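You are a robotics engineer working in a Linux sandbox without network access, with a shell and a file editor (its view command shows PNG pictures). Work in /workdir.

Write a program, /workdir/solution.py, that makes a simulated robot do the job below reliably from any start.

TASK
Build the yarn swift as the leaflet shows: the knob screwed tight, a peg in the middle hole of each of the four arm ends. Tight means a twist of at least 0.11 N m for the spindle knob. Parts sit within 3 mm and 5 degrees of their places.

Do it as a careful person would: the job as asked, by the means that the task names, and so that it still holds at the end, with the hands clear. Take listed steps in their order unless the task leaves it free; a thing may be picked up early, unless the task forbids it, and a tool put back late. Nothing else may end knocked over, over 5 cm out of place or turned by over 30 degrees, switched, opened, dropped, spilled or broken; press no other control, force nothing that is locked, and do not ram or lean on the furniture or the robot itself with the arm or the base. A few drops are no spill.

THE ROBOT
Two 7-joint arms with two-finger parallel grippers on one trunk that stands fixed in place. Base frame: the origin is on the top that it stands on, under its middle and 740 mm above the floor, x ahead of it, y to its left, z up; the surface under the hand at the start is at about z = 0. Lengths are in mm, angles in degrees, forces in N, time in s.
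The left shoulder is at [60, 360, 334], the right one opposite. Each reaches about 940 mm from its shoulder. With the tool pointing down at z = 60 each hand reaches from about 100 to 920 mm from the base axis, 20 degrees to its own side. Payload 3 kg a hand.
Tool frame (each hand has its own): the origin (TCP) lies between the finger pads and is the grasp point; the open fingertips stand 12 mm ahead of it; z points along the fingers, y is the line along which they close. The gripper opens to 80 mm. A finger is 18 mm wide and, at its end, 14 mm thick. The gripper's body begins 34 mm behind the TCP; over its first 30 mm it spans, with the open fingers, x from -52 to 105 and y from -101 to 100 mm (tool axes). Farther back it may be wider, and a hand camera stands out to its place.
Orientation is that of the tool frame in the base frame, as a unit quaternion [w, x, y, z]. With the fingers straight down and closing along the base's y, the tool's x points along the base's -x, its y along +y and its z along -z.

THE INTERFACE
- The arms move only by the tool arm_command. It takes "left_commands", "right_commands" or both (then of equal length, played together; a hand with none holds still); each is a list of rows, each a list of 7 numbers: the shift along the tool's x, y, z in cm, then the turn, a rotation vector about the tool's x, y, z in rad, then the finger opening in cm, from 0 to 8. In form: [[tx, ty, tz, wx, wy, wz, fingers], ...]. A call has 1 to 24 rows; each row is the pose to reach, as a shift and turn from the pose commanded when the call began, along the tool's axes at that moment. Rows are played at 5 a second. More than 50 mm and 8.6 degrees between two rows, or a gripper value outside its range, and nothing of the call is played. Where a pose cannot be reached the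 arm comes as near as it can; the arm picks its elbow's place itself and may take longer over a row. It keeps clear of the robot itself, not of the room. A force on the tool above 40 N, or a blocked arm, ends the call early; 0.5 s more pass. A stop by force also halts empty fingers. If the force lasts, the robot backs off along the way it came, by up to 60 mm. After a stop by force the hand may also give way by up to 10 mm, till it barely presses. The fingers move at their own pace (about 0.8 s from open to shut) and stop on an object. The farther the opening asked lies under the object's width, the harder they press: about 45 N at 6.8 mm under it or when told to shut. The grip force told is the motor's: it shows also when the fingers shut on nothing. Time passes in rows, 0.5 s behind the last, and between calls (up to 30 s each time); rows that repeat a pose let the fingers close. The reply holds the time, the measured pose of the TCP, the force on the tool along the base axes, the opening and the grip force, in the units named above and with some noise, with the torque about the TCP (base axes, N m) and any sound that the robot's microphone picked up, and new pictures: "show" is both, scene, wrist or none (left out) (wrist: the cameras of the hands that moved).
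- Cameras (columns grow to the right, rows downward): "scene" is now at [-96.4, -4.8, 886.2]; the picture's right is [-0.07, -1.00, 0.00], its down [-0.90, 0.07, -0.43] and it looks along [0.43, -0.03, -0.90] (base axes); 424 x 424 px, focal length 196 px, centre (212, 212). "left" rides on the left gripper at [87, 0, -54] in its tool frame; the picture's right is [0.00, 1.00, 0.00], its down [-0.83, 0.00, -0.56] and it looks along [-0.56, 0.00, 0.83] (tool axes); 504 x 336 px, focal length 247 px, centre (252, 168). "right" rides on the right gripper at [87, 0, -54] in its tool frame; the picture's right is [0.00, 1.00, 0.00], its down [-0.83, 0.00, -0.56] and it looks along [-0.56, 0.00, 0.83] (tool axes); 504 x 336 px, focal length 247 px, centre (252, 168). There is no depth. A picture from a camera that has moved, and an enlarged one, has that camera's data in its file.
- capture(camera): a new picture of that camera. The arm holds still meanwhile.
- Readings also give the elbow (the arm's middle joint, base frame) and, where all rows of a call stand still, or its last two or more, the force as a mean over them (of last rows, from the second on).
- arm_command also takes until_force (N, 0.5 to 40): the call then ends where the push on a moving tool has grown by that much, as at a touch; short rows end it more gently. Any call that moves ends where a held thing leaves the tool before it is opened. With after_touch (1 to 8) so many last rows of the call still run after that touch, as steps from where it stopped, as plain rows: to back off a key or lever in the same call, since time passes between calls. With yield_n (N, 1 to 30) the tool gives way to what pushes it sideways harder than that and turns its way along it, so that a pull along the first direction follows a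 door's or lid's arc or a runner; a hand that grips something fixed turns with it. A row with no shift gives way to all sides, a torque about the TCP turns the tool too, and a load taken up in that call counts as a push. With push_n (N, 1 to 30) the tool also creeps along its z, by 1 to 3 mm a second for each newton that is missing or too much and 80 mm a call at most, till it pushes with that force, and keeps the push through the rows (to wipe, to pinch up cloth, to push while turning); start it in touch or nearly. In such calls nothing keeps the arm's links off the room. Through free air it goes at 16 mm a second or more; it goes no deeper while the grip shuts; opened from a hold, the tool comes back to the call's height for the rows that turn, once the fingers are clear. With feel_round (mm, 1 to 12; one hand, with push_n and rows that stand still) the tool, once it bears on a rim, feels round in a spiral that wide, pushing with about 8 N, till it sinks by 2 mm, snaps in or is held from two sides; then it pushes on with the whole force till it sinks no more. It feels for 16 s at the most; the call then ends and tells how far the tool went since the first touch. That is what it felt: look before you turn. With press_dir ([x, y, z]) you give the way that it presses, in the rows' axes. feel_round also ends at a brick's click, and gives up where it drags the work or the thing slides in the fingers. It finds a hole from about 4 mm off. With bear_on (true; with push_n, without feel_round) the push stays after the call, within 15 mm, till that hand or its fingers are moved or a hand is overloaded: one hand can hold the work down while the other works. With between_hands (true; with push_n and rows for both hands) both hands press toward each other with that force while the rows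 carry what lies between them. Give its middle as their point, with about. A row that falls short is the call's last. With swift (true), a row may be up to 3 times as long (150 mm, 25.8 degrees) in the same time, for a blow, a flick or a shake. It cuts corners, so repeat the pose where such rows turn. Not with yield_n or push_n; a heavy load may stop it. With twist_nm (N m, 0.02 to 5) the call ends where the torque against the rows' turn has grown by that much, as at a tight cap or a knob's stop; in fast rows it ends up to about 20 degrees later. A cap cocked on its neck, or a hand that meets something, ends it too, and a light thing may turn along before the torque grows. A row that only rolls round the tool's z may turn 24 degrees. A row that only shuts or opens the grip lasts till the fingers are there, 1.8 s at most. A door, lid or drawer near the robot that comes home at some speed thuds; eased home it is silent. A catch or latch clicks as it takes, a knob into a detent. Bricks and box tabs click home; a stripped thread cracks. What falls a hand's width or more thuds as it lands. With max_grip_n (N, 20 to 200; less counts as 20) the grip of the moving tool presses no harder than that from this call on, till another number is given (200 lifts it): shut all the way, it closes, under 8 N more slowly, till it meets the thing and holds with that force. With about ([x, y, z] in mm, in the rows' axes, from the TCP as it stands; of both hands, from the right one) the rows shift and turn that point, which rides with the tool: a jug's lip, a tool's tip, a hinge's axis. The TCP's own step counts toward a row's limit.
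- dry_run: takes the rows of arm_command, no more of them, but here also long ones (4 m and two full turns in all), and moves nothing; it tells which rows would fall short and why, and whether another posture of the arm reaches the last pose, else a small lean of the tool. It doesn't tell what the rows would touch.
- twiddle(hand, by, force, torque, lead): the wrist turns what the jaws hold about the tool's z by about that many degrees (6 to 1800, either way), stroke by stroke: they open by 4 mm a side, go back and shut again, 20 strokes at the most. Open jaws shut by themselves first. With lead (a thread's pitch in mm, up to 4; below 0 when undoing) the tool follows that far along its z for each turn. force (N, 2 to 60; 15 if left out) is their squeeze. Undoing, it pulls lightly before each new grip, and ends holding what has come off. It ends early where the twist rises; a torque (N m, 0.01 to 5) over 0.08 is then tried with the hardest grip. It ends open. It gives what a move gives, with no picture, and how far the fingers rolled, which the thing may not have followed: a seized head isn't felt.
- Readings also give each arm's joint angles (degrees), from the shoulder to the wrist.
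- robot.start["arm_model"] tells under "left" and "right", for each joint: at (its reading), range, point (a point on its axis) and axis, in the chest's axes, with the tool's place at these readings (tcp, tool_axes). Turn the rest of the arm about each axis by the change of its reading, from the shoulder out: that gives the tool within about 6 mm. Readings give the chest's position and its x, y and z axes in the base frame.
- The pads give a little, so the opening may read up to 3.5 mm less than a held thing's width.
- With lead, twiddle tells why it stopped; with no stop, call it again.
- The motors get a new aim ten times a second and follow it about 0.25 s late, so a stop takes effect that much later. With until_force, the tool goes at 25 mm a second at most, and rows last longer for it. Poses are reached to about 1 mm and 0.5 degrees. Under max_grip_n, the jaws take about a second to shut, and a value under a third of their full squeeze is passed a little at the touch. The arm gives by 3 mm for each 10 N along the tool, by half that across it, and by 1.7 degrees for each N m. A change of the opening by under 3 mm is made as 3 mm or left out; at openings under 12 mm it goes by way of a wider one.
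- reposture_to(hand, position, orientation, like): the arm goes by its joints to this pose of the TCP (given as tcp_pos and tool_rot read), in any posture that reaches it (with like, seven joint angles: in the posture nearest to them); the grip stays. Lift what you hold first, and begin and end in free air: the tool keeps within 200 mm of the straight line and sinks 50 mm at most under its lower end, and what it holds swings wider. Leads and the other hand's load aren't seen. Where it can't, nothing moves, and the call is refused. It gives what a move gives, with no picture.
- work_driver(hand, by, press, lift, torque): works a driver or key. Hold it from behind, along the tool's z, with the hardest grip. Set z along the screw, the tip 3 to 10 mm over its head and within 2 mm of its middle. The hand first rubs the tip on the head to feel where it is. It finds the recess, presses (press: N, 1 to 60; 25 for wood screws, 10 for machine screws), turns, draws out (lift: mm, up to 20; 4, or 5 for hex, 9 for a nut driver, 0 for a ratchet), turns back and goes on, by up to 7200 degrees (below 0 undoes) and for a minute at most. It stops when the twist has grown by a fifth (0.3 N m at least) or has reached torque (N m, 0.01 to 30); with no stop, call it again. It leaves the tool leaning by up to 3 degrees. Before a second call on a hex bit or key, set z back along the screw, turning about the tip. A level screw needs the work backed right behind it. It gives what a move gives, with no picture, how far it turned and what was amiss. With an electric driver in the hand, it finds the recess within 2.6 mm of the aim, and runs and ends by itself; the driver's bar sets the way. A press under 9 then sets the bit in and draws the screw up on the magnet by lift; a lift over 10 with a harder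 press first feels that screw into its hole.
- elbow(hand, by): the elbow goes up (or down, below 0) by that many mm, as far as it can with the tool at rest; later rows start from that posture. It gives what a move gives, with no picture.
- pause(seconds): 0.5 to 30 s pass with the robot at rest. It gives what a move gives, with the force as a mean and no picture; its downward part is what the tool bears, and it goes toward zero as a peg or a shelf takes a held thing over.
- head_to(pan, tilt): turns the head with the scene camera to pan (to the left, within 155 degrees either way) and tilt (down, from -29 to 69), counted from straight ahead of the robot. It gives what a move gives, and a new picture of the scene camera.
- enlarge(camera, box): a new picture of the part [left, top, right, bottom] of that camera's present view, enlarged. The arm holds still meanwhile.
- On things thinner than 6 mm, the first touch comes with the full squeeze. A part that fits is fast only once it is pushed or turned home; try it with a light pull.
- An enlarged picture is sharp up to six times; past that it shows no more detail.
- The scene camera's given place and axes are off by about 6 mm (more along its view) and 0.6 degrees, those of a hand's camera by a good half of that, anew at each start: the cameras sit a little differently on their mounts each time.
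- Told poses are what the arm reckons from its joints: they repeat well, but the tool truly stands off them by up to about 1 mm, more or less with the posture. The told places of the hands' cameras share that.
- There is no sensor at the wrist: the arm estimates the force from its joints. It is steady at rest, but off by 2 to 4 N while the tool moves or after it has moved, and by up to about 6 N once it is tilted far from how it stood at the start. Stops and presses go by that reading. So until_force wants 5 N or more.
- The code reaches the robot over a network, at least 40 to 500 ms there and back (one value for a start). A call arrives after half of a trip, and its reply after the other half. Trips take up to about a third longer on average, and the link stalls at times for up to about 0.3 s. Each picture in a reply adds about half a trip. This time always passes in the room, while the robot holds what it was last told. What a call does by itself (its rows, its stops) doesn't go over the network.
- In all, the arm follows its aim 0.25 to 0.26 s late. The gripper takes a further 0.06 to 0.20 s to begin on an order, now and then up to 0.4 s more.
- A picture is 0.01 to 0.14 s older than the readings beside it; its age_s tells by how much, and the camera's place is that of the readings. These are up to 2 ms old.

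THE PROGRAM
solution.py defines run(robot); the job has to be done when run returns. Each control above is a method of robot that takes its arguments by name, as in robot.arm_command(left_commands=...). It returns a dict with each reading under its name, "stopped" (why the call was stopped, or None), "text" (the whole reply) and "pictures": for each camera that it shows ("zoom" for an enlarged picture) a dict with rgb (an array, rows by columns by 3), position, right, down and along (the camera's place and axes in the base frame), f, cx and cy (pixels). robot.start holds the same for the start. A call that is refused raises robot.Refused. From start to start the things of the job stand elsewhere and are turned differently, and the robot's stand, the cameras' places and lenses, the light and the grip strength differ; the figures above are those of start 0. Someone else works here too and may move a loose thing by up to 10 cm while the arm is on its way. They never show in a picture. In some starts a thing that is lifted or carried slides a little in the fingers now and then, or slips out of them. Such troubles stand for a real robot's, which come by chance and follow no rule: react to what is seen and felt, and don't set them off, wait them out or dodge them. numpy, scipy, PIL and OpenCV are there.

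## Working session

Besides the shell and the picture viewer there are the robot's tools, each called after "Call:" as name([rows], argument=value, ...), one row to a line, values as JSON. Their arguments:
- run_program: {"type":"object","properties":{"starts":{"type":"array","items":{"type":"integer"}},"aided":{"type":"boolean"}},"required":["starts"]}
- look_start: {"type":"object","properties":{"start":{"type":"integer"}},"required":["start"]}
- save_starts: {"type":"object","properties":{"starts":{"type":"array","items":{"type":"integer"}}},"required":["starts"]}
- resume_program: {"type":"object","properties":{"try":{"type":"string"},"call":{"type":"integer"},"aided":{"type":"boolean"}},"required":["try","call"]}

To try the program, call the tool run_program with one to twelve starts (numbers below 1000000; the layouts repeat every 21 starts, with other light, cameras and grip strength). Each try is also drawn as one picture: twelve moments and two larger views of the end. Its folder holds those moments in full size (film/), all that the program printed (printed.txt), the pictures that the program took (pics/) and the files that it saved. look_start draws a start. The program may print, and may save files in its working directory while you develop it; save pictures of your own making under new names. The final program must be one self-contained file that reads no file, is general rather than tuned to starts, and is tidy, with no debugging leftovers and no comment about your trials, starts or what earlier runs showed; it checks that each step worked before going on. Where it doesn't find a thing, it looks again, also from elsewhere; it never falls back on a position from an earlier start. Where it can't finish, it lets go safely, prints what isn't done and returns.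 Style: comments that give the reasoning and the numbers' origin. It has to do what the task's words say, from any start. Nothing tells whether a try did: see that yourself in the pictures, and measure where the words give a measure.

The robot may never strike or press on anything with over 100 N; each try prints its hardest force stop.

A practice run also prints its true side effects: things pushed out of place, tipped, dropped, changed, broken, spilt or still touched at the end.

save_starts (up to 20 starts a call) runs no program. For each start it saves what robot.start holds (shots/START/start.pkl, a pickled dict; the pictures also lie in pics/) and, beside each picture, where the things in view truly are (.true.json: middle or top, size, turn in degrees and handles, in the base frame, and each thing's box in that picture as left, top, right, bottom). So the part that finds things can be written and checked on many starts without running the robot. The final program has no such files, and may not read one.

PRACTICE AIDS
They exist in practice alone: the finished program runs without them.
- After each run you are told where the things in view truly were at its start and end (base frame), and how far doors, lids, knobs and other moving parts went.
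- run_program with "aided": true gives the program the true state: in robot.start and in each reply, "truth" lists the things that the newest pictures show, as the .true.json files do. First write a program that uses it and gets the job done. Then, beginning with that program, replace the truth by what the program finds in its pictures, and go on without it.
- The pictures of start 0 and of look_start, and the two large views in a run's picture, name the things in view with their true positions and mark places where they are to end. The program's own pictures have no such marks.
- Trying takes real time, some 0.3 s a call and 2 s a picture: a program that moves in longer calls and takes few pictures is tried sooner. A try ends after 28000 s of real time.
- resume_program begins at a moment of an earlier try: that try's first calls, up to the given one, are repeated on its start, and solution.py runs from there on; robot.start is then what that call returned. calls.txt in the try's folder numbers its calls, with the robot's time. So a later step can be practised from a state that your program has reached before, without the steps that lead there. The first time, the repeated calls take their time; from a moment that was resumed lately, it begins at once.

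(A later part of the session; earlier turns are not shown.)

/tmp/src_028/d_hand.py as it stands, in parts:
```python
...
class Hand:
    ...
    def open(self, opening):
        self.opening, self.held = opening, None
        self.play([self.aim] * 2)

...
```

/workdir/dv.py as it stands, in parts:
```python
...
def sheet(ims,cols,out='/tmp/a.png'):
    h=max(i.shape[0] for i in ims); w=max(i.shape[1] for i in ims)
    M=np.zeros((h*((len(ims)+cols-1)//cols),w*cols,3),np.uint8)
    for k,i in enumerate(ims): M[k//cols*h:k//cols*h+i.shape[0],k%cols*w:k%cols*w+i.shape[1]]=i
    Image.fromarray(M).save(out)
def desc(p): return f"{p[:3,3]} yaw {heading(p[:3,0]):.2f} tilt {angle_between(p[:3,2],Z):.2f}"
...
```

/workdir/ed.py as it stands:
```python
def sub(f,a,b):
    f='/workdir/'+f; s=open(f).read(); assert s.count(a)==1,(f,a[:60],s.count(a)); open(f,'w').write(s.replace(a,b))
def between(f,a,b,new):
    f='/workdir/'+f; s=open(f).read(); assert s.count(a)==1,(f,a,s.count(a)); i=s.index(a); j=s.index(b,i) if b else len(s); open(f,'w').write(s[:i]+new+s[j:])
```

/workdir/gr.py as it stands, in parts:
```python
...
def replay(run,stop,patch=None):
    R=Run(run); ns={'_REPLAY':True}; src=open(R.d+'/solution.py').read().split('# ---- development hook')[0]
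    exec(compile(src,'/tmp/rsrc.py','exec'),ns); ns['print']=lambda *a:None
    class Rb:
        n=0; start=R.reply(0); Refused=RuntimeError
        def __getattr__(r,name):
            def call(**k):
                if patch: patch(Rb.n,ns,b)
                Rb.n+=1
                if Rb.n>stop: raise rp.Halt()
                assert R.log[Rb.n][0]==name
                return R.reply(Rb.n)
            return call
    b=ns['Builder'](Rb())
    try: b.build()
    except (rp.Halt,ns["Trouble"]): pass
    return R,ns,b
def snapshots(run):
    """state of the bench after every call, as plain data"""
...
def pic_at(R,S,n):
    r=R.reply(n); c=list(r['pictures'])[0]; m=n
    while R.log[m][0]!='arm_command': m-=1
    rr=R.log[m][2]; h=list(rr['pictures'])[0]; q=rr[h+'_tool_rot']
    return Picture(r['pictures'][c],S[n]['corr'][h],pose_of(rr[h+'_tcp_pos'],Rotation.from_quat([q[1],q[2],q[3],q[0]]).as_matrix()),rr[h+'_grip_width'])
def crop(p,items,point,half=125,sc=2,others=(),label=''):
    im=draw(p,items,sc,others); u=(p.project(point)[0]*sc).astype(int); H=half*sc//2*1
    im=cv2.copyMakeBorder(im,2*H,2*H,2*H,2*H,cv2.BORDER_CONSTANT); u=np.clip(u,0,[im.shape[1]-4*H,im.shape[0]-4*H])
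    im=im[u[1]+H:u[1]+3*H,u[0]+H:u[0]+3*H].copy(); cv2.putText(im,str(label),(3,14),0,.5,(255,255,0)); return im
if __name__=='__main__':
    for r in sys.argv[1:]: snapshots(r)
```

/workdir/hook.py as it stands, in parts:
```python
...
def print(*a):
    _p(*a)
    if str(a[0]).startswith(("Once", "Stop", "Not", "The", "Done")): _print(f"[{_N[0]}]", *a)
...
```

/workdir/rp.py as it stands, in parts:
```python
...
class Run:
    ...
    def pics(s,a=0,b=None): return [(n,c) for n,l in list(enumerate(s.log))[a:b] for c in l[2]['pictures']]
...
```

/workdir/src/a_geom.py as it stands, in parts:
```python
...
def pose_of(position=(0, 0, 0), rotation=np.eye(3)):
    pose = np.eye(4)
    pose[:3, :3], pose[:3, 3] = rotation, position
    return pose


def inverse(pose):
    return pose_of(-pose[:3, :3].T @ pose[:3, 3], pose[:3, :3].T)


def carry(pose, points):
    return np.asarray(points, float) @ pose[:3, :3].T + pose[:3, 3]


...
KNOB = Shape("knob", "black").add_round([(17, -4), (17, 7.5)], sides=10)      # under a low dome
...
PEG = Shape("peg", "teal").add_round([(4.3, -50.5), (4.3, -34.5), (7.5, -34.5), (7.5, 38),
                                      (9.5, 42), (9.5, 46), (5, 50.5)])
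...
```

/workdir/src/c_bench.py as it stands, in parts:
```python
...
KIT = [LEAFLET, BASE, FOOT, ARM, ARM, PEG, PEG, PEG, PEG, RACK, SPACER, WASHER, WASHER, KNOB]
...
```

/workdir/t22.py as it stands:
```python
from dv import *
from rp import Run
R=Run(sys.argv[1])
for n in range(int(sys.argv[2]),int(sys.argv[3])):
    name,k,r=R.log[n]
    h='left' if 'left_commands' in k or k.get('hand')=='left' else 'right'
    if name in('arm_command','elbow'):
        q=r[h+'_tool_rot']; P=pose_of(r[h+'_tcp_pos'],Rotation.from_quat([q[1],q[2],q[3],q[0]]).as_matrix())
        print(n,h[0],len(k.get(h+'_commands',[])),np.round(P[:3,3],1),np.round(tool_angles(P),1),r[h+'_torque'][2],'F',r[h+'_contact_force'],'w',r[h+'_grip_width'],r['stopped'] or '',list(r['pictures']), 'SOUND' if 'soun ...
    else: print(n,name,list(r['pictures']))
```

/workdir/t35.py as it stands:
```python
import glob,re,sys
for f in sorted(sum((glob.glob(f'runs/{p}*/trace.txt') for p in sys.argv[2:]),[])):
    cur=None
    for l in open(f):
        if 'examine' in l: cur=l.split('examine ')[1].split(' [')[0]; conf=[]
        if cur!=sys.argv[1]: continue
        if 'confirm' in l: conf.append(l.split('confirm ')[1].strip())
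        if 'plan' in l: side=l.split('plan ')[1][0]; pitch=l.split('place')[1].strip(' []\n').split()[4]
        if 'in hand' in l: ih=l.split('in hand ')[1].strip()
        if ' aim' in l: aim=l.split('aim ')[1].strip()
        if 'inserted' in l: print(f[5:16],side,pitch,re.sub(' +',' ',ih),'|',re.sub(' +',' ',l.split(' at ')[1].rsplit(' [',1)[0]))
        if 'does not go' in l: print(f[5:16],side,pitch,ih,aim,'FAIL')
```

Call:
run_program(starts=[1,28,3,0])

```text
start 1: the program ran to its end; ended at 1540 s after 856 calls; force stops 0; side effects: none; picture: runs/029_start1/film.png
truly, at the start (base frame, mm): cross foot middle [410.0, -365.0, 22.0], turned 90.0 degrees; swift spacer middle [515.0, -280.0, 31.0], turned 90.0 degrees; swift arm middle [651.0, -310.0, 20.0], turned 75.0 degrees; nylon washer middle [515.0, -360.0, 15.0], turned 90.0 degrees; swift arm middle [620.0, 166.0, 20.0], turned 90.0 degrees; nylon washer middle [377.0, -107.0, 15.0], turned 89.0 degrees; yarn peg middle [415.0, 120.0, 66.0], turned 90.0 degrees; yarn peg middle [415.0, 178.0, 66.0], turned 90.0 degrees; yarn peg middle [415.0, 236.0, 66.0], turned 90.0 degrees; yarn peg middle [415.0, 294.0, 66.0], turned 90.0 degrees; spindle knob middle [353.0, 222.0, 12.0], turned -62.0 degrees; swift foot with spindle middle [515.0, -70.0, 67.0], turned 90.0 degrees; grey project board middle [515.0, -70.0, 16.0], turned 90.0 degrees; orange t-shirt middle [339.0, 519.0, 31.0], its own corners (two of the hem, then the upper outer ends) [[327.0, 551.0, 9.0], [320.0, 525.0, 1.0], [252.0, 461.0, 1.0], [438.0, 546.0, 2.0]], the middle of its top edge [355.0, 475.0, 2.0], 22% lying open
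truly, at the end (base frame, mm): cross foot middle [517.0, -69.0, 22.0], turned -178.0 degrees; swift spacer middle [517.0, -69.0, 53.0], turned 152.0 degrees; swift arm middle [517.0, -69.0, 90.0], turned -43.0 degrees; nylon washer middle [516.0, -69.0, 103.0], turned 152.0 degrees; swift arm middle [516.0, -69.0, 90.0], turned 47.0 degrees; yarn peg middle [411.0, -182.0, 133.0], turned -13.0 degrees; yarn peg middle [404.0, 37.0, 133.0], turned 47.0 degrees; spindle knob middle [517.0, -69.0, 119.0], turned -179.0 degrees; orange t-shirt middle [339.0, 519.0, 31.0], its own corners (two of the hem, then the upper outer ends) [[327.0, 551.0, 9.0], [320.0, 525.0, 1.0], [252.0, 461.0, 1.0], [438.0, 546.0, 2.0]], the middle of its top edge [355.0, 475.0, 2.0], 22% lying open
[443] Once more: the knob does not go on.
[671] The knob holds against 0.31 N m.
[856] The swift is built.
calls 856 cpu 70

start 28: the program ran to its end; ended at 1326 s after 870 calls; force stops 0; side effects: none; picture: runs/029_start28/film.png
truly, at the start (base frame, mm): cross foot middle [410.0, -315.0, 22.0], turned 90.0 degrees; swift spacer middle [515.0, -230.0, 31.0], turned 90.0 degrees; swift arm middle [573.0, -312.0, 20.0], turned 87.0 degrees; nylon washer middle [515.0, -310.0, 15.0], turned 90.0 degrees; swift arm middle [620.0, 216.0, 20.0], turned 90.0 degrees; nylon washer middle [374.0, 68.0, 15.0], turned -98.0 degrees; yarn peg middle [415.0, 170.0, 66.0], turned 90.0 degrees; yarn peg middle [415.0, 228.0, 66.0], turned 90.0 degrees; yarn peg middle [415.0, 286.0, 66.0], turned 90.0 degrees; yarn peg middle [415.0, 344.0, 66.0], turned 90.0 degrees; spindle knob middle [481.0, 288.0, 22.0], turned -122.0 degrees; swift foot with spindle middle [515.0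, -20.0, 67.0], turned 90.0 degrees; grey project board middle [515.0, -20.0, 16.0], turned 90.0 degrees
truly, at the end (base frame, mm): cross foot middle [516.0, -20.0, 22.0], turned 180.0 degrees; swift spacer middle [516.0, -20.0, 53.0], turned 150.0 degrees; swift arm middle [516.0, -21.0, 90.0], turned 137.0 degrees; nylon washer middle [516.0, -21.0, 103.0], turned -176.0 degrees; swift arm middle [516.0, -21.0, 90.0], turned 47.0 degrees; yarn peg middle [629.0, -126.0, 133.0], turned 79.0 degrees; yarn peg middle [410.0, -134.0, 133.0], turned 16.0 degrees; yarn peg middle [622.0, 93.0, 133.0], turned 46.0 degrees; yarn peg middle [402.0, 85.0, 133.0], turned 47.0 degrees; spindle knob middle [516.0, -20.0, 119.0], turned 175.0 degrees; orange t-shirt middle [339.0, 569.0, 31.0], its own corners (two of the hem, then the upper outer ends) [[327.0, 601.0, 9.0], [320.0, 575.0, 1.0], [252.0, 511.0, 1.0], [438.0, 596.0, 2.0]], the middle of its top edge [355.0, 525.0, 2.0], 22% lying open
[320] Once more: the washer has moved.
[557] The knob holds against 0.46 N m.
[597] Once more: forced drop of the peg.
[625] Once more: the peg has moved.
[771] Once more: the peg does not go on.
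[779] Once more: the left hand does not get to its place.
[870] The swift is built.
calls 870 cpu 79

start 3: the program ran to its end; ended at 1298 s after 827 calls; force stops 0; side effects: none; picture: runs/029_start3/film.png
truly, at the start (base frame, mm): 
truly, at the end (base frame, mm): cross foot middle [516.0, -20.0, 22.0], turned 180.0 degrees; swift spacer middle [516.0, -20.0, 53.0], turned 30.0 degrees; swift arm middle [516.0, -21.0, 90.0], turned 136.0 degrees; nylon washer middle [516.0, -21.0, 103.0], turned 150.0 degrees; swift arm middle [516.0, -20.0, 90.0], turned 45.0 degrees; yarn peg middle [627.0, -129.0, 133.0], turned 47.0 degrees; yarn peg middle [407.0, -130.0, 133.0], turned 14.0 degrees; yarn peg middle [625.0, 90.0, 133.0], turned 45.0 degrees; yarn peg middle [405.0, 88.0, 133.0], turned 45.0 degrees; spindle knob middle [516.0, -20.0, 119.0], turned 54.0 degrees; orange t-shirt middle [339.0, 569.0, 31.0], its own corners (two of the hem, then the upper outer ends) [[327.0, 601.0, 9.0], [320.0, 575.0, 1.0], [252.0, 511.0, 1.0], [438.0, 596.0, 2.0]], the middle of its top edge [355.0, 525.0, 2.0], 22% lying open
[197] Once more: the washer slipped out of the fingers.
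[406] Once more: forced drop of the knob.
[592] The knob holds against 0.26 N m.
[628] Once more: the peg has moved.
[663] Once more: forced put-down.
[827] The swift is built.
calls 827 cpu 75

start 0: the program ran to its end; ended at 1011 s after 674 calls; force stops 0; side effects: none; picture: runs/029_start0/film.png
truly, at the start (base frame, mm): cross foot middle [410.0, -315.0, 22.0], turned 90.0 degrees; swift spacer middle [515.0, -230.0, 31.0], turned 90.0 degrees; swift arm middle [620.0, -256.0, 20.0], turned 90.0 degrees; nylon washer middle [515.0, -310.0, 15.0], turned 90.0 degrees; swift arm middle [620.0, 216.0, 20.0], turned 90.0 degrees; nylon washer middle [407.0, -56.0, 15.0], turned -30.0 degrees; yarn peg middle [415.0, 170.0, 66.0], turned 90.0 degrees; yarn peg middle [415.0, 228.0, 66.0], turned 90.0 degrees; yarn peg middle [415.0, 286.0, 66.0], turned 90.0 degrees; yarn peg middle [415.0, 344.0, 66.0], turned 90.0 degrees; spindle knob middle [515.0, 280.0, 22.0], turned 90.0 degrees; swift foot with spindle middle [515.0, -20.0, 67.0], turned 90.0 degrees; grey project board middle [515.0, -20.0, 16.0], turned 90.0 degrees; yarn swift leaflet middle [208.0, -31.0, 133.0], turned 80.0 degrees
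truly, at the end (base frame, mm): cross foot middle [515.0, -20.0, 22.0], turned -179.0 degrees; swift arm middle [516.0, -20.0, 90.0], turned 137.0 degrees; swift arm middle [516.0, -20.0, 90.0], turned 47.0 degrees; yarn peg middle [571.0, -33.0, 82.0], turned 94.0 degrees; yarn peg middle [415.0, 228.0, 66.0], turned 90.0 degrees; yarn peg middle [415.0, 286.0, 66.0], turned 90.0 degrees; yarn peg middle [415.0, 344.0, 66.0], turned 90.0 degrees; spindle knob middle [516.0, -20.0, 119.0], turned 60.0 degrees; orange t-shirt middle [338.0, 569.0, 31.0], its own corners (two of the hem, then the upper outer ends) [[327.0, 601.0, 9.0], [320.0, 575.0, 1.0], [252.0, 511.0, 1.0], [438.0, 597.0, 2.0]], the middle of its top edge [355.0, 526.0, 2.0], 22% lying open
[158] Once more: forced drop of the spacer.
[557] The knob holds against 0.31 N m.
[601] Once more: forced drop of the peg.
[623] Once more: the peg is not where it was.
[631] Once more: the peg is not where it was.
[639] Once more: the peg is not where it was.
[647] Once more: the peg is not where it was.
[655] Once more: the peg is not where it was.
[663] Once more: the peg is not where it was.
[671] Once more: the peg is not where it was.
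[671] Stopped: a step has failed eight times.
[674] Not done: an arm end has no peg; an arm end has no peg; an arm end has no peg; an arm end has no peg.
calls 674 cpu 78
```

```bash
cd /workdir; (python3 gr.py 029_start1 029_start0 >/dev/null 2>&1 &) ; sed -n '/^\[3[5-9][0-9]\]/p;/^\[4[0-9][0-9]\]/p' runs/029_start1/trace.txt | grep -v "swift \[" | cut -c1-190; python3 t35.py peg 029; python3 t35.py knob 029 028 027;  grep -h "holds\|home\|swung" runs/029*/trace.txt | cut -c1-170
```

```text
[354]   confirm [ 0.  -0.2  0. ]
[355]   grasped 36.9 [-1.2, 33.1, 1.3, 119.6, -0.9, 59.3, 0.8]
[359]   in hand [ 0.8  0.2 -0.5] [-0.1  0.8 -0.1] s 0.99
[360]   aim [ 0.2 -0.4  0. ]
[372]   inserted entry 23 end 2.4 at 2.2 off [ 0.1 -0. ] caught [] [21.6, 32.9, 16.5, 104.4, -21.2, 74.9, -10.4]
[377]   sits washer True [0.  0.4 0.3] tilt 0.4 q 0.99
[385] examine knob [353.2 222.9  12.1] yaw 29.0 tilt 16.8 moved [ 3.3 -1.1  1.6] lost []
[388]   plan right cost 11.0 open 45 pick [351.5 222.9  21.   29.  -14.9   7.9] place [516.2 -69.9 135.   60.   -0.   -0. ]
[392]   confirm [-0.2 -0.9  0. ]
[399]   confirm [1.5 0.5 0. ]
[400]   grasped 33.1 [34.8, 50.9, 33.3, 101.7, -66.2, 43.2, 81.8]
[404]   in hand [ 4.1 -0.2 -3.3] [ 0.9  1.5 -0.2] s 0.93
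[405]   aim [-0.1  0.2  0. ]
[443] Once more: the knob does not go on.
[449]   put down knob [560.8 130.2  24.2] yaw -29.8 tilt 0.3
[459] examine knob [562.5 129.4  21.5] yaw -28.1 tilt 0.0 moved [ 1.7 -0.8 -2.7] lost []
[463]   plan left cost 2.7 open 45 pick [562.5 129.4  28.6 -28.1   8.    0. ] place [515.3 -71.2 133.1 -90.    8.    0. ]
[466]   confirm [0.1 0.5 0. ]
[471]   confirm [ 0.  -0.3  0. ]
[472]   grasped 33.3 [13.2, 34.7, 11.0, 118.6, -11.6, 35.7, 5.1]
[476]   in hand [ 0.7 -0.3 -0.3] [-0.5  0.4  0.1] s 1.00
[477]   aim [-0.3 -0.1  0. ]
[482]   inserted entry 6 end 0.0 at 0.7 off [-0.1  0.4] caught [] [22.4, 33.2, 24.5, 104.4, -22.7, 53.3, -30.5]
[486]   sits knob True [ 0.2 -0.3 -0.7] tilt 0.9 q 0.96
[488]   sits knob True [ 0.2 -0.3 -0.8] tilt 0.7 q 0.97
029_start1/ r -0. [-0.9 -0.2 -3.5] [-0.3 4.4 0. ] s 0.79 | -0.1 off [ 0.2 -0.2] caught []
029_start1/ l 16. [ 1.8 -0.7 -0.8] [ 0. 0. -0.] s 0.85 | -0.2 off [ 0.1 -0.1] caught []
029_start1/ r -0. [-0.5 -0.1 -0.3] [ 0. -2.4 0. ] s 0.74 | 0.6 off [ 0.6 -0. ] caught []
029_start1/ l 16. [ 1.6 -0.5 -0.6] [-0.4 0. -0.1] s 0.79 | -0.9 off [0.3 0.6] caught []
029_start28 r -0. [0.8 0.5 0.2] [-0.1 -3.2 -0. ] s 0.84 | -0.3 off [-0.5 -0.2] caught []
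029_start28 l 16. [ 0.5 -0.9 -2.9] [-0.5 -0.6 -0.1] s 0.83 | -0.4 off [ 0.4 -0.2] caught []
029_start28 l 16. [ 3.3 -0.5 -5.4] [ 0.2 -2.1  0.1] s 0.84 [-1.7  0.3 -0. ] FAIL
029_start28 l 16. [ 3.3 -0.5 -5.4] [ 0.2 -2.1 0.1] s 0.84 | 5.7 off [ 0. -0.3] caught []
029_start28 l 16. [ 1.9 -0.2 -3.6] [-0.1 -0.9 -0. ] s 0.85 | -0.2 off [ 0.6 -0.1] caught []
029_start28 l 16. [ 1.5 0.1 -1. ] [ 0.1 -0.2 0. ] s 0.79 | -0.5 off [-0.3 -0.3] caught []
029_start3/ r -0. [ 1.5 0.1 -1. ] [ 0.1 -0.2 0. ] s 0.79 | 0.3 off [0.5 0.3] caught []
029_start3/ r -0. [ 3.8 0.1 -2.1] [-0.1 -0.5 0. ] s 0.80 | -0.1 off [ 0. -0.5] caught []
029_start3/ l 16. [ 1.2 -0. -0.7] [0. 0.1 0. ] s 0.88 | 0.7 off [ 0.1 -0. ] caught []
029_start3/ l 16. [ 0.8 -0.1 -0.5] [0. 0.5 0. ] s 0.85 | 0.1 off [ 0.4 -0.1] caught []
029_start3/ l 16. [ 2.5 0.2 -1.1] [ 0. -0.2 0. ] s 0.74 | 0.2 off [ 0.5 -0.3] caught []
027_start4/ l 18. [ 0.4 0.5 -0.7] [-0.1 0.1 -0.7] s 0.98 | 0.7 off [ 0.1 -0.3] caught []
027_start5/ l 18. [ 0.4 -0.2 0.1] [-0.1 0. -0.1] s 0.92 | -0.2 off [-0.2 -0.2] caught []
027_start7/ l 34. [ 0.7 -0.3 0. ] [-0.8 -0.1 -0.1] s 0.90 | 0.3 off [-0.2 -0.2] caught []
027_start8/ l 18. [ 0.6 -0.2 -0.2] [ 0.3 0.1 -0.1] s 0.91 | 0.4 off [-0.2 0.2] caught []
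027_start9/ l 18. [ 1.5 -0. -0.4] [ 0.3 0.6 -0.1] s 0.88 | 0.7 off [0.2 0.3] caught []
028_start1/ r 0. [ 3. -0.4 -2.5] [-1.1 0.9 -0.3] s 0.88 | 2.1 off [ 0.7 -1.1] caught ['9']
028_start23 l 48. [ 0.9 -0.2 -0.5] [-0. 0.9 0.2] s 0.97 | 1.3 off [-0.1 -0. ] caught []
028_start25 l 16. [ 0.2 -0.9 -0.1] [-0. 0.1 -0.3] s 0.97 | 0.7 off [ 0.2 -0.3] caught []
028_start26 l 16. [-0.1 0.1 -0.1] [-0. -0.1 -0.3] s 0.86 | 0.3 off [-0.1 -0.1] caught []
028_start28 l 40. [ 1. 0.4 -0.5] [-1. -0.9 -0.9] s 1.00 | 1.3 off [ 0.7 -0.1] caught []
028_start3/ l 16. [ 0.4 -0.1 -0.5] [0. 0.4 0. ] s 0.95 | 0.8 off [0.3 0.2] caught []
028_start6/ l 16. [ 0.7 0.1 -0.7] [ 0. -0.1 -0. ] s 0.96 | 1.0 off [ 0.3 -0.3] caught []
028_start8/ l 16. [ 0.9 0.2 -0.3] [ 0.8 0.1 -2.7] s 0.95 | 0.9 off [ 0. -0.6] caught []
029_start0/ l 16. [ 0.8 0.2 -0.4] [ 0.2 0.2 -0.1] s 0.95 | 1.0 off [0.2 0.5] caught []
029_start1/ r -0. [ 4.1 -0.2 -3.3] [ 0.9  1.5 -0.2] s 0.93 [-0.1  0.2  0. ] FAIL
029_start1/ l 8. [ 0.7 -0.3 -0.3] [-0.5 0.4 0.1] s 1.00 | 0.7 off [-0.1 0.4] caught []
029_start28 l 32. [ 0.4 0.2 -0.2] [0.6 1.2 0.8] s 0.97 | 0.6 off [-0.4 -0.1] caught []
029_start3/ l 16. [ 1. 0.3 -0.7] [-0.1 0.3 -0. ] s 0.95 | 1.0 off [-0.1 -0. ] caught []
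[557] The knob holds against 0.31 N m.
[557]   holds True at 2087 [0.24, 0.36, 0.33]
[576] home [515.5 -20.2  22. ] yaw 86.7 tilt 0.0 -> [515.2 -20.6  22. ] yaw 90.3 tilt 0.0 of [514.8 -20.   22. ] yaw 90.2 tilt 0.0
[524]   holds False at 432 [0.07, 0.08]
[549]   holds False at 572 [0.17, 0.22, 0.22, 0.16, 0.2, 0.08, -0.03, 0.01]
[645]   holds False at 2025 [0.16, 0.2, 0.18, 0.14, 0.19, 0.25, 0.29, 0.26, 0.23, 0.26]
[671] The knob holds against 0.31 N m.
[671]   holds True at 2113 [0.19, 0.18, 0.11, 0.23, 0.31, 0.25, 0.29, 0.4]
[677] home [516.9 -69.6  22. ] yaw 90.9 tilt 0.0 -> [516.9 -69.6  22. ] yaw 90.9 tilt 0.0 of [515.3 -69.8  22. ] yaw 90.0 tilt 0.0
[543]   holds False at 2087 [0.19, 0.23, 0.19, 0.34, 0.33, 0.21, 0.23, 0.23, 0.12, 0.18]
[557] The knob holds against 0.46 N m.
[557]   holds True at 2169 [0.38, 0.54]
[575] home [515.4 -13.9  22. ] yaw 82.2 tilt 0.0 -> [515.3 -19.3  22. ] yaw 89.7 tilt 0.0 of [514.2 -19.5  22. ] yaw 89.9 tilt 0.0
[592] The knob holds against 0.26 N m.
[592]   holds True at 2158 [0.13, 0.02, 0.16, 0.26, 0.21, 0.25, 0.31]
[611] home [516.1 -12.2  22. ] yaw 86.1 tilt 0.0 -> [515.3 -19.4  22. ] yaw 89.8 tilt 0.0 of [514.8 -19.2  22. ] yaw 90.0 tilt 0.0
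```

```bash
cd /workdir; sed -n '/^\[7[0-9][0-9]\]/p;/^\[8[0-2][0-9]\]/p' runs/029_start28/trace.txt | grep -v "swift \[" | cut -c1-190; python3 t22.py 029_start28 768 781 | cut -c1-150; ls runs/029_start0/film
```

```text
[701]   in hand [ 0.5 -0.9 -2.9] [-0.5 -0.6 -0.1] s 0.83
[702]   aim [ 0.7 -0.8  0. ]
[713]   inserted entry 16 end 0.0 at -0.4 off [ 0.4 -0.2] caught [] [28.9, 33.0, 32.9, 102.5, -30.9, 65.7, -26.4]
[717]   sits peg True [ 0.1 -0.4 -0. ] tilt 0.9 q 0.84
[724] examine peg [414.5 285.9  65.5] yaw 0.1 tilt 0.0 moved [-0.3 -0.6 -0. ] lost []
[725]   plan left cost 2.8 open 27 pick [414.5 285.9  94.  -44.9  16.    0. ] place [622.9  92.9 162.  -88.3  16.    0. ]
[729]   confirm [ 0.2 -0.   0. ]
[732]   confirm [-1.4  2.  -0. ]
[733]   grasped 14.8 [-34.8, 7.1, 46.7, 153.3, -22.5, 37.3, -12.5]
[737]   in hand [ 3.3 -0.5 -5.4] [ 0.2 -2.1  0.1] s 0.84
[738]   aim [-1.7  0.3 -0. ]
[771] Once more: the peg does not go on.
[779] Once more: the left hand does not get to its place.
[789]   inserted entry 16 end 0.0 at 5.7 off [ 0.  -0.3] caught [] [-39.5, 10.3, 51.9, 150.9, -27.2, 41.9, -8.0]
[790]   put down peg [413.2 287.8  71.3] yaw 0.1 tilt 0.7
[797] examine peg [415.  286.1  65.5] yaw 0.2 tilt 0.0 moved [ 1.8 -1.7 -5.8] lost []
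[798]   plan left cost 2.8 open 27 pick [415.  286.1  94.  -44.8  16.    0. ] place [622.9  92.9 162.  -88.3  16.    0. ]
[802]   confirm [ 0.4 -0.3  0. ]
[807]   confirm [-1.1  1.3 -0. ]
[808]   grasped 14.8 [-48.3, 10.6, 59.3, 152.2, -28.2, 39.8, -8.4]
[813]   in hand [ 1.9 -0.2 -3.6] [-0.1 -0.9 -0. ] s 0.85
[814]   aim [-2.8  1.2  0. ]
[822]   inserted entry 16 end 0.0 at -0.2 off [ 0.6 -0.1] caught [] [11.6, 31.0, 19.9, 102.1, -28.4, 61.1, -42.5]
[826]   sits peg True [ 0.1 -0.1 -1. ] tilt 1.6 q 0.82
768 l 13 [621.6  88.9 166.5] [-87.7  17.4  -0. ] -0.13 F [1.1, -0.8, 3.6] w 14.8  [] 
769 l 2 [622.2  88.4 166. ] [-87.7  17.2  -0. ] -0.12 F [0.7, -1.0, 6.4] w 14.8  [] 
770 l 13 [621.3  89.1 167. ] [-87.7  17.3  -0.1] -0.12 F [2.5, -2.2, 5.0] w 14.8  [] 
771 l 1 [621.9  88.7 166. ] [-87.7  17.3  -0.1] -0.14 F [1.0, -1.8, 6.7] w 14.8  [] 
772 l 9 [621.3  89.6 276.5] [-87.7  17.2  -0. ] -0.13 F [0.9, -0.5, 0.7] w 14.8  [] 
773 l 11 [416.1 285.3 276.4] [-44.4  17.7  -0.1] -0.01 F [2.8, -1.1, 0.8] w 14.8  [] 
774 l 12 [417.6 285.3 117.5] [-44.6  17.7  -0.2] -0.18 F [1.0, -1.8, 2.3] w 14.8  [] 
775 l 1 [416.2 285.2 109. ] [-44.6  17.9  -0.1] -0.09 F [0.5, -1.7, 5.2] w 14.8  [] 
776 l 1 [416.3 284.4 108.6] [-44.   17.5  -0.4] -0.09 F [-1.7, 1.3, 11.9] w 14.8  [] 
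777 l 1 [416.5 284.3 108.5] [-44.   17.4  -0.4] -0.08 F [-0.8, 1.4, 11.9] w 14.8  [] 
778 l 1 [417.  284.5 108.6] [-44.6  17.4  -0.1] -0.09 F [0.5, -1.3, 16.4] w 14.8  [] 
779 l 1 [415.7 285.  103.6] [-44.6  17.4  -0.1] -0.09 F [2.0, -2.6, 2.2] w 14.8  [] 
780 l 2 [414.3 285.9 123.5] [-44.5  17.8  -0.2] -0.2 F [1.6, -1.0, 0.4] w 14.8  [] 
00_0s.png
01_54s.png
02_93s.png
03_134s.png
04_186s.png
05_260s.png
06_342s.png
07_469s.png
08_643s.png
09_754s.png
10_885s.png
11_1011s.png
```

```bash
cd /workdir; f(){ sed -n "/^\[$2\]/p" runs/029_start$1/trace.txt | sed 's/tilt 0.0//; s/ 22. \]/]/; s/swift//' | tr -s ' ' | cut -c1-90 | paste -sd'|' ; echo; }; f 1 '6[2-7][0-9]'; f 28 '5[2-6][0-9]'; f 3 '5[7-9][0-9]'; f 0 '5[4-7][0-9]'; python3 t22.py 029_start1 649 674 | awk '$3!=1' | cut -c1-110
```

```text
[625] [516.7 -69. ] yaw 91.6 q 0.83 wheel 44.4|[627] [516.6 -69.1 ] yaw 91.6 q 0.86 wheel 44.4|[629] [516.1 -68.9 ] yaw 91.3 q 0.86 wheel 44.7|[631] [516.8 -69.4 ] yaw 91.6 q 0.89 wheel 44.4|[633] [516.7 -69.2 ] yaw 91.6 q 0.84 wheel 44.5|[635] [517. -69.4 ] yaw 91.7 q 0.86 wheel 44.4|[637] [517. -69.5 ] yaw 91.7 q 0.81 wheel 44.4|[639] [517.1 -69.5 ] yaw 91.7 q 0.88 wheel 44.4|[641] [517. -69.8 ] yaw 91.8 q 0.92 wheel 44.3|[643] [517.2 -69.7 ] yaw 91.8 q 0.94 wheel 44.3|[645] [517.1 -69.5 ] yaw 91.8 q 0.97 wheel 44.4|[645] holds False at 2025 [0.16, 0.2, 0.18, 0.14, 0.19, 0.25, 0.29, 0.26, 0.23, 0.26]|[648] [517.2 -69.6 ] yaw 91.8 q 0.97 wheel 44.3|[655] [516.6 -69. ] yaw 92.0 q 0.93 wheel 44.0|[657] [516.6 -69. ] yaw 91.9 q 0.93 wheel 44.1|[659] [517.1 -69. ] yaw 91.9 q 0.94 wheel 44.1|[661] [517.2 -69.4 ] yaw 91.8 q 0.92 wheel 44.1|[663] [517. -69. 22.] yaw 91.9 q 0.83 wheel 44.1|[665] [517. -69.2 ] yaw 91.9 q 0.78 wheel 44.0|[667] [516.9 -69.4 ] yaw 91.9 q 0.71 wheel 44.1|[669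] [516.8 -69.4 ] yaw 91.9 q 0.72 wheel 44.1|[671] [517.1 -69.2 ] yaw 91.7 q 0.62 wheel 44.2|[671] The knob holds against 0.31 N m.|[671] holds True at 2113 [0.19, 0.18, 0.11, 0.23, 0.31, 0.25, 0.29, 0.4]|[674] [517.1 -69.1 ] yaw 91.5 q 0.47 wheel 44.2|[677] [516.9 -69.6 ] yaw 90.9 q 0.83 wheel 44.9|[677] sits knob True [ 0.5 0.5 -0.7] tilt 0.8 q 0.98|[677] home [516.9 -69.6 ] yaw 90.9 -> [516.9 -69.6 22. ] yaw 90.9 tilt 0.0 of [515.3 -69.8

[523] [515. -18.9 ] yaw 90.1 q 0.81 wheel 45.2|[525] [515.2 -18.8 ] yaw 90.1 q 0.80 wheel 45.2|[527] [515.2 -19.1 ] yaw 90.1 q 0.85 wheel 45.3|[529] [514.7 -18.8 ] yaw 90.2 q 0.84 wheel 45.2|[531] [515.7 -18.9 ] yaw 90.1 q 0.91 wheel 45.2|[533] [516.2 -19. ] yaw 90.2 q 0.84 wheel 45.2|[535] [516.6 -19.1 ] yaw 90.2 q 0.91 wheel 45.1|[537] [516.8 -18.7 ] yaw 90.2 q 0.82 wheel 45.1|[539] [516.7 -17.2 ] yaw 89.3 q 0.79 wheel 46.0|[541] [517.3 -18.9 ] yaw 90.1 q 0.83 wheel 45.2|[543] [516.2 -16.8 ] yaw 88.8 q 0.71 wheel 46.3|[543] holds False at 2087 [0.19, 0.23, 0.19, 0.34, 0.33, 0.21, 0.23, 0.23, 0.12, 0.18]|[546] [515.8 -15.3 ] yaw 88.1 q 0.68 wheel 46.2|[553] [514.4 -19.2 ] yaw 86.8 q 0.95 wheel 45.7|[555] [515. -19.8 ] yaw 85.3 q 0.87 wheel 46.9|[557] [515.3 -19.7 ] yaw 84.0 q 0.64 wheel 46.3|[557] The knob holds against 0.46 N m.|[557] holds True at 2169 [0.38, 0.54]|[560] [515.3 -13.7 ] yaw 82.2 q 0.92 wheel 46.9|[563] [515.4 -13.9 ] yaw 82.2 q 0.92 wheel 46.9|[563] sits knob True [-0. 0. -0.5] tilt 0.3 q 0.88|[565] [514.9 -14. ] yaw 82.1 q 0.93 wheel 46.9

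[571] [515.2 -17.7 ] yaw 90.3 q 0.76 wheel 44.7|[578] [515.1 -17. ] yaw 91.2 q 0.91 wheel 43.9|[580] [515.3 -17. ] yaw 91.2 q 0.88 wheel 43.9|[582] [515.3 -17. ] yaw 91.1 q 0.91 wheel 44.1|[584] [515.5 -17.2 ] yaw 91.0 q 0.90 wheel 44.2|[586] [515.4 -17.4 ] yaw 90.9 q 0.92 wheel 44.2|[588] [515.8 -18.2 ] yaw 90.0 q 0.96 wheel 45.1|[590] [516.4 -18.6 ] yaw 88.2 q 0.92 wheel 46.2|[592] [516.3 -18.7 ] yaw 86.4 q 0.95 wheel 46.6|[592] The knob holds against 0.26 N m.|[592] holds True at 2158 [0.13, 0.02, 0.16, 0.26, 0.21, 0.25, 0.31]|[595] [516.6 -12.6 ] yaw 86.0 q 0.78 wheel 45.7|[598] [516.1 -12.2 ] yaw 86.1 q 0.86 wheel 45.6|[598] sits knob True [0.5 0.4 0.5] tilt 0.2 q 0.91

[545] [515. -19.2 ] yaw 90.2 q 0.85 wheel 45.9|[551] [515.1 -19. ] yaw 90.2 q 0.82 wheel 45.9|[553] [515.2 -19. ] yaw 90.2 q 0.84 wheel 45.9|[555] [516.3 -19. ] yaw 89.9 q 0.74 wheel 46.0|[557] [518.1 -19.6 ] yaw 88.1 q 0.72 wheel 46.3|[557] The knob holds against 0.31 N m.|[557] holds True at 2087 [0.24, 0.36, 0.33]|[560] [516.5 -19.6 ] yaw 87.2 q 0.74 wheel 46.4|[563] [515.5 -20.2 ] yaw 86.7 q 0.84 wheel 46.8|[563] sits knob True [ 0.6 0.6 -0.7] tilt 0.7 q 0.93|[565] [515.5 -20. ] yaw 86.3 q 0.95 wheel 47.1|[576] [515.2 -20.6 ] yaw 90.3 q 0.89 wheel 46.9|[576] home [515.5 -20.2 ] yaw 86.7 -> [515.2 -20.6 22. ] yaw 90.3 tilt 0.0 of [514.8 -20. 

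649 l 14 [517.1 -69.1 127.5] [-8.4  0.4 -0.1] -0.09 F [1.3, -0.9, 1.0] w 46.1  [] 
650 l 2 [517.  -69.2 127.5] [-8.6  0.4 -0.1] -0.09 F [1.2, -0.7, 0.8] w 33.1  [] 
651 l 2 [516.5 -69.2 127.6] [-8.6  0.1 -0.1] -0.07 F [3.3, -0.8, 0.6] w 33.1  [] 
652 l 3 [516.8 -69.3 127.3] [-8.6  0.2 -0.1] -0.08 F [-1.1, 4.9, 17.5] w 33.1  [] 
653 l 20 [516.5 -69.3 127.3] [-34.4  -0.2  -0.1] 0.03 F [-0.6, 0.2, 1.3] w 33.1 stopped in row 8 (left hand): 
654 l 3 [517.2 -69.3 127.3] [-34.4  -0.3   0. ] 0.01 F [-5.8, 5.9, 18.0] w 33.1  [] 
656 l 2 [517.3 -69.5 127.2] [-36.3  -0.4  -0.1] 0.17 F [-4.0, 5.5, 18.2] w 33.1  [] 
658 l 2 [517.3 -69.6 127.2] [-38.7  -0.6  -0.1] 0.16 F [-3.3, 4.4, 17.8] w 33.1  [] 
660 l 2 [517.  -69.7 127.1] [-41.4  -0.5  -0.2] 0.09 F [-3.7, 5.6, 19.1] w 33.1  [] 
662 l 2 [517.6 -69.8 127.2] [-43.6  -0.5  -0.1] 0.21 F [-4.0, 5.6, 18.4] w 33.1  [] 
664 l 2 [517.3 -69.8 127.1] [-46.4  -0.6  -0.1] 0.29 F [-3.9, 2.3, 18.3] w 33.1  [] 
666 l 2 [517.1 -69.9 127. ] [-48.7  -0.6  -0.1] 0.23 F [-3.5, 2.3, 16.9] w 33.1  [] 
668 l 2 [517.2 -69.9 127. ] [-51.3  -0.7  -0.2] 0.27 F [-3.1, 3.8, 16.7] w 33.1  [] 
670 l 2 [517.6 -70.2 126.8] [-53.4  -0.5  -0.1] 0.38 F [-3.0, 3.0, 17.4] w 33.1  [] 
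673 l 2 [516.6 -69.2 126.5] [-54.4  -0.4  -0.1] 0.12 F [0.4, -0.8, 1.4] w 46.1  [] 
```

```bash
cd /workdir; python3 gr.py 029_start28 & python3 gr.py 029_start3; wait; ls runs/029*/snap.pkl; cat > t37.py <<'E'
from gr import *
import re
def cases(run,name):
    cur=None
    for l in open(f'runs/{run}/trace.txt'):
        if 'examine' in l: cur=l.split('examine ')[1].split(' [')[0]
        if 'in hand' in l and cur==name: yield int(l[1:l.index(']')])
def data(runs,name):
    out=[]
    for run in runs:
        R=Run(run); S=snapshots(run)
        for n in cases(run,name):
            p=pic_at(R,S,n); h,i=list(S[n-1]['held'].items())[0]
            def tool(m):
                r=R.log[m][2]; q=r[h+'_tool_rot']; return pose_of(r[h+'_tcp_pos'],Rotation.from_quat([q[1],q[2],q[3],q[0]]).as_matrix())
            prior=tool(n)@inverse(tool(n-1))@S[n-1]['things'][i][0]
            out.append((f'{run[9:]}:{n}{h[0]}',p,tool(n),prior,S[n]['things'][i][0]))
    return out
if __name__=='__main__':
    D=data(['029_start28','029_start3','029_start1'],'peg'); ims=[]
    for lab,p,tool,prior,fit in D:
        if lab.split(':')[1] in ('737l',) or lab[-1]=='r' and lab[0]=='3':
            for pose in (prior,fit): ims.append(crop(p,[(PEG,pose)],carry(prior,25*Z),130,3,label=lab))
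    sheet(ims[:2]+ims[-2:],4); print([d[0] for d in D])
E
python3 t37.py
```

```text
runs/029_start1/snap.pklTraceback (most recent call last):
  File "/workdir/gr.py", line 45, in <module>
    for r in sys.argv[1:]: snapshots(r)
                           ~~~~~~~~~^^^
  File "/workdir/gr.py", line 30, in snapshots
    replay(run,len(Run(run).log)-1,patch); pickle.dump(S,open(f,'wb')); return S
    ~~~~~~^^^^^^^^^^^^^^^^^^^^^^^^^^^^^^^
  File "/workdir/gr.py", line 19, in replay
    try: b.build()
         ~~~~~~~^^
  File "/tmp/rsrc.py", line 2039, in build
  File "/tmp/rsrc.py", line 2030, in persist
  File "/tmp/rsrc.py", line 2012, in recover
  File "/tmp/rsrc.py", line 2021, in empty
  File "/tmp/rsrc.py", line 1192, in untangle
    
    
    def grips_on(thing, room):
    ^^^^^^^^^^^^^^^^^^^^^^^^^^
        """The ways in which the fingers fit round a thing: cost, tool pose in the thing's frame, opening."""
        ^^^^^^^^^^^^^^^^^^^^^^^^^^^^^^^^^^^^^^^^^^^^^^^^^^^^^^^^^^^^^^^^^^^^^^^^^^^^^^^^^^^^^^^^^^^^^^^
  File "/workdir/gr.py", line 15, in call
    assert R.log[Rb.n][0]==name
           ^^^^^^^^^^^^^^^^^^^^
AssertionError
Traceback (most recent call last):
  File "/workdir/gr.py", line 45, in <module>
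    for r in sys.argv[1:]: snapshots(r)
                           ~~~~~~~~~^^^
  File "/workdir/gr.py", line 30, in snapshots
    replay(run,len(Run(run).log)-1,patch); pickle.dump(S,open(f,'wb')); return S
    ~~~~~~^^^^^^^^^^^^^^^^^^^^^^^^^^^^^^^
  File "/workdir/gr.py", line 19, in replay
    try: b.build()
         ~~~~~~~^^
  File "/tmp/rsrc.py", line 2046, in build
  File "/tmp/rsrc.py", line 2030, in persist
  File "/tmp/rsrc.py", line 2012, in recover
  File "/tmp/rsrc.py", line 2021, in empty
  File "/tmp/rsrc.py", line 1192, in untangle
    def grips_on(thing, room):
    ^^^^^^^^^^^^^^^^^^^^^^^^^^
  File "/workdir/gr.py", line 15, in call
    assert R.log[Rb.n][0]==name
           ^^^^^^^^^^^^^^^^^^^^
AssertionError
Traceback (most recent call last):
  File "/workdir/t37.py", line 20, in <module>
    D=data(['029_start28','029_start3','029_start1'],'peg'); ims=[]
  File "/workdir/t37.py", line 11, in data
    R=Run(run); S=snapshots(run)
                  ~~~~~~~~~^^^^^
  File "/workdir/gr.py", line 30, in snapshots
    replay(run,len(Run(run).log)-1,patch); pickle.dump(S,open(f,'wb')); return S
    ~~~~~~^^^^^^^^^^^^^^^^^^^^^^^^^^^^^^^
  File "/workdir/gr.py", line 19, in replay
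    try: b.build()
         ~~~~~~~^^
  File "/tmp/rsrc.py", line 2046, in build
  File "/tmp/rsrc.py", line 2030, in persist
  File "/tmp/rsrc.py", line 2012, in recover
  File "/tmp/rsrc.py", line 2021, in empty
  File "/tmp/rsrc.py", line 1192, in untangle
    def grips_on(thing, room):
    ^^^^^^^^^^^^^^^^^^^^^^^^^^
  File "/workdir/gr.py", line 15, in call
    assert R.log[Rb.n][0]==name
           ^^^^^^^^^^^^^^^^^^^^
AssertionError
```

View /tmp/a.png

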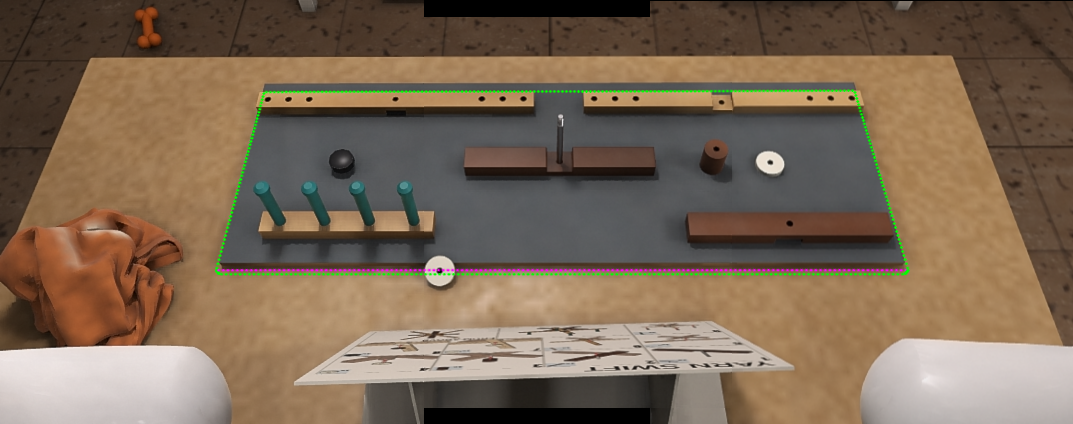

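```bash
cd /workdir; python3 - <<'E'
from ed import *
sub('gr.py',"src=open(R.d+'/solution.py').read().split('# ---- development hook')[0]\n","full=open(R.d+'/solution.py').read(); src=full.split('# ---- development hook')[0]\n    if '_DROPS = {}' in full: src+=full[full.index('_DROPS = {}'):full.index('_run = run')]\n")
E
(python3 gr.py 029_start28 029_start0 2>&1 | tail -3) & python3 gr.py 029_start3 2>&1 | tail -3; wait; rm /tmp/a.png; python3 t37.py 2>&1 | tail -3
```

```text
['28:662r', '28:701l', '28:737l', '28:813l', '28:846l', '3:702r', '3:738l', '3:772l', '3:802l', '1:700r', '1:750l', '1:794r', '1:831l']
```

View /tmp/a.png

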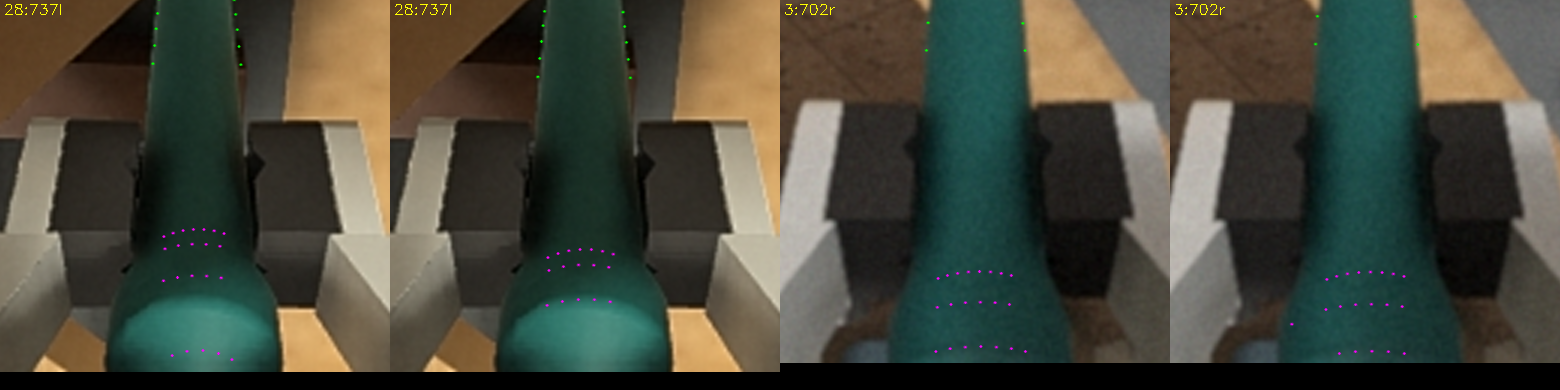

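```bash
cd /workdir; cat > t38.py <<'E'
from t37 import *
D=data(['029_start1'],'knob'); ims=[]
lab,p,tool,prior,fit=D[0]
for pose in (prior,fit): ims.append(crop(p,[(KNOB,pose)],prior[:3,3],130,3,label=lab))
R=Run('029_start0'); S=snapshots('029_start0')
print([ (n,c) for n,c in R.pics(601,632)])
for n in (616,620,623,624,628,630): print(n,[(desc(t[0]),t[1]) for t,k in zip(S[n]['things'],KIT) if k is PEG and t[0][0,3]>450])
ns=[n for n,c in R.pics(615,624) if c!='zoom' and c!='scene'][-2:]
for n in ns:
    p=pic_at(R,S,n); pe=[t[0] for t,k in zip(S[n]['things'],KIT) if k is PEG and t[0][0,3]>450]
    ims.append(crop(p,[(PEG,q) for q in pe],np.array([571,-33,82.]),195,2,label=n))
sheet(ims,4)
E
python3 t38.py
```

```text
[(604, 'right'), (606, 'right'), (609, 'scene'), (610, 'zoom'), (611, 'zoom'), (612, 'zoom'), (614, 'right'), (616, 'right'), (619, 'right'), (623, 'right'), (627, 'right'), (631, 'right')]
616 [('[559.83 -42.2   65.47] yaw -0.00 tilt 0.02', False)]
620 [('[559.83 -42.2   65.47] yaw -0.00 tilt 0.02', False)]
623 [('[562.39 -46.63  66.24] yaw -0.00 tilt 0.02', False)]
624 [('[562.39 -46.63  66.24] yaw -0.00 tilt 0.02', False)]
628 [('[562.39 -46.63  66.24] yaw -0.00 tilt 0.02', False)]
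630 [('[562.39 -46.63  66.24] yaw -0.00 tilt 0.02', False)]
```

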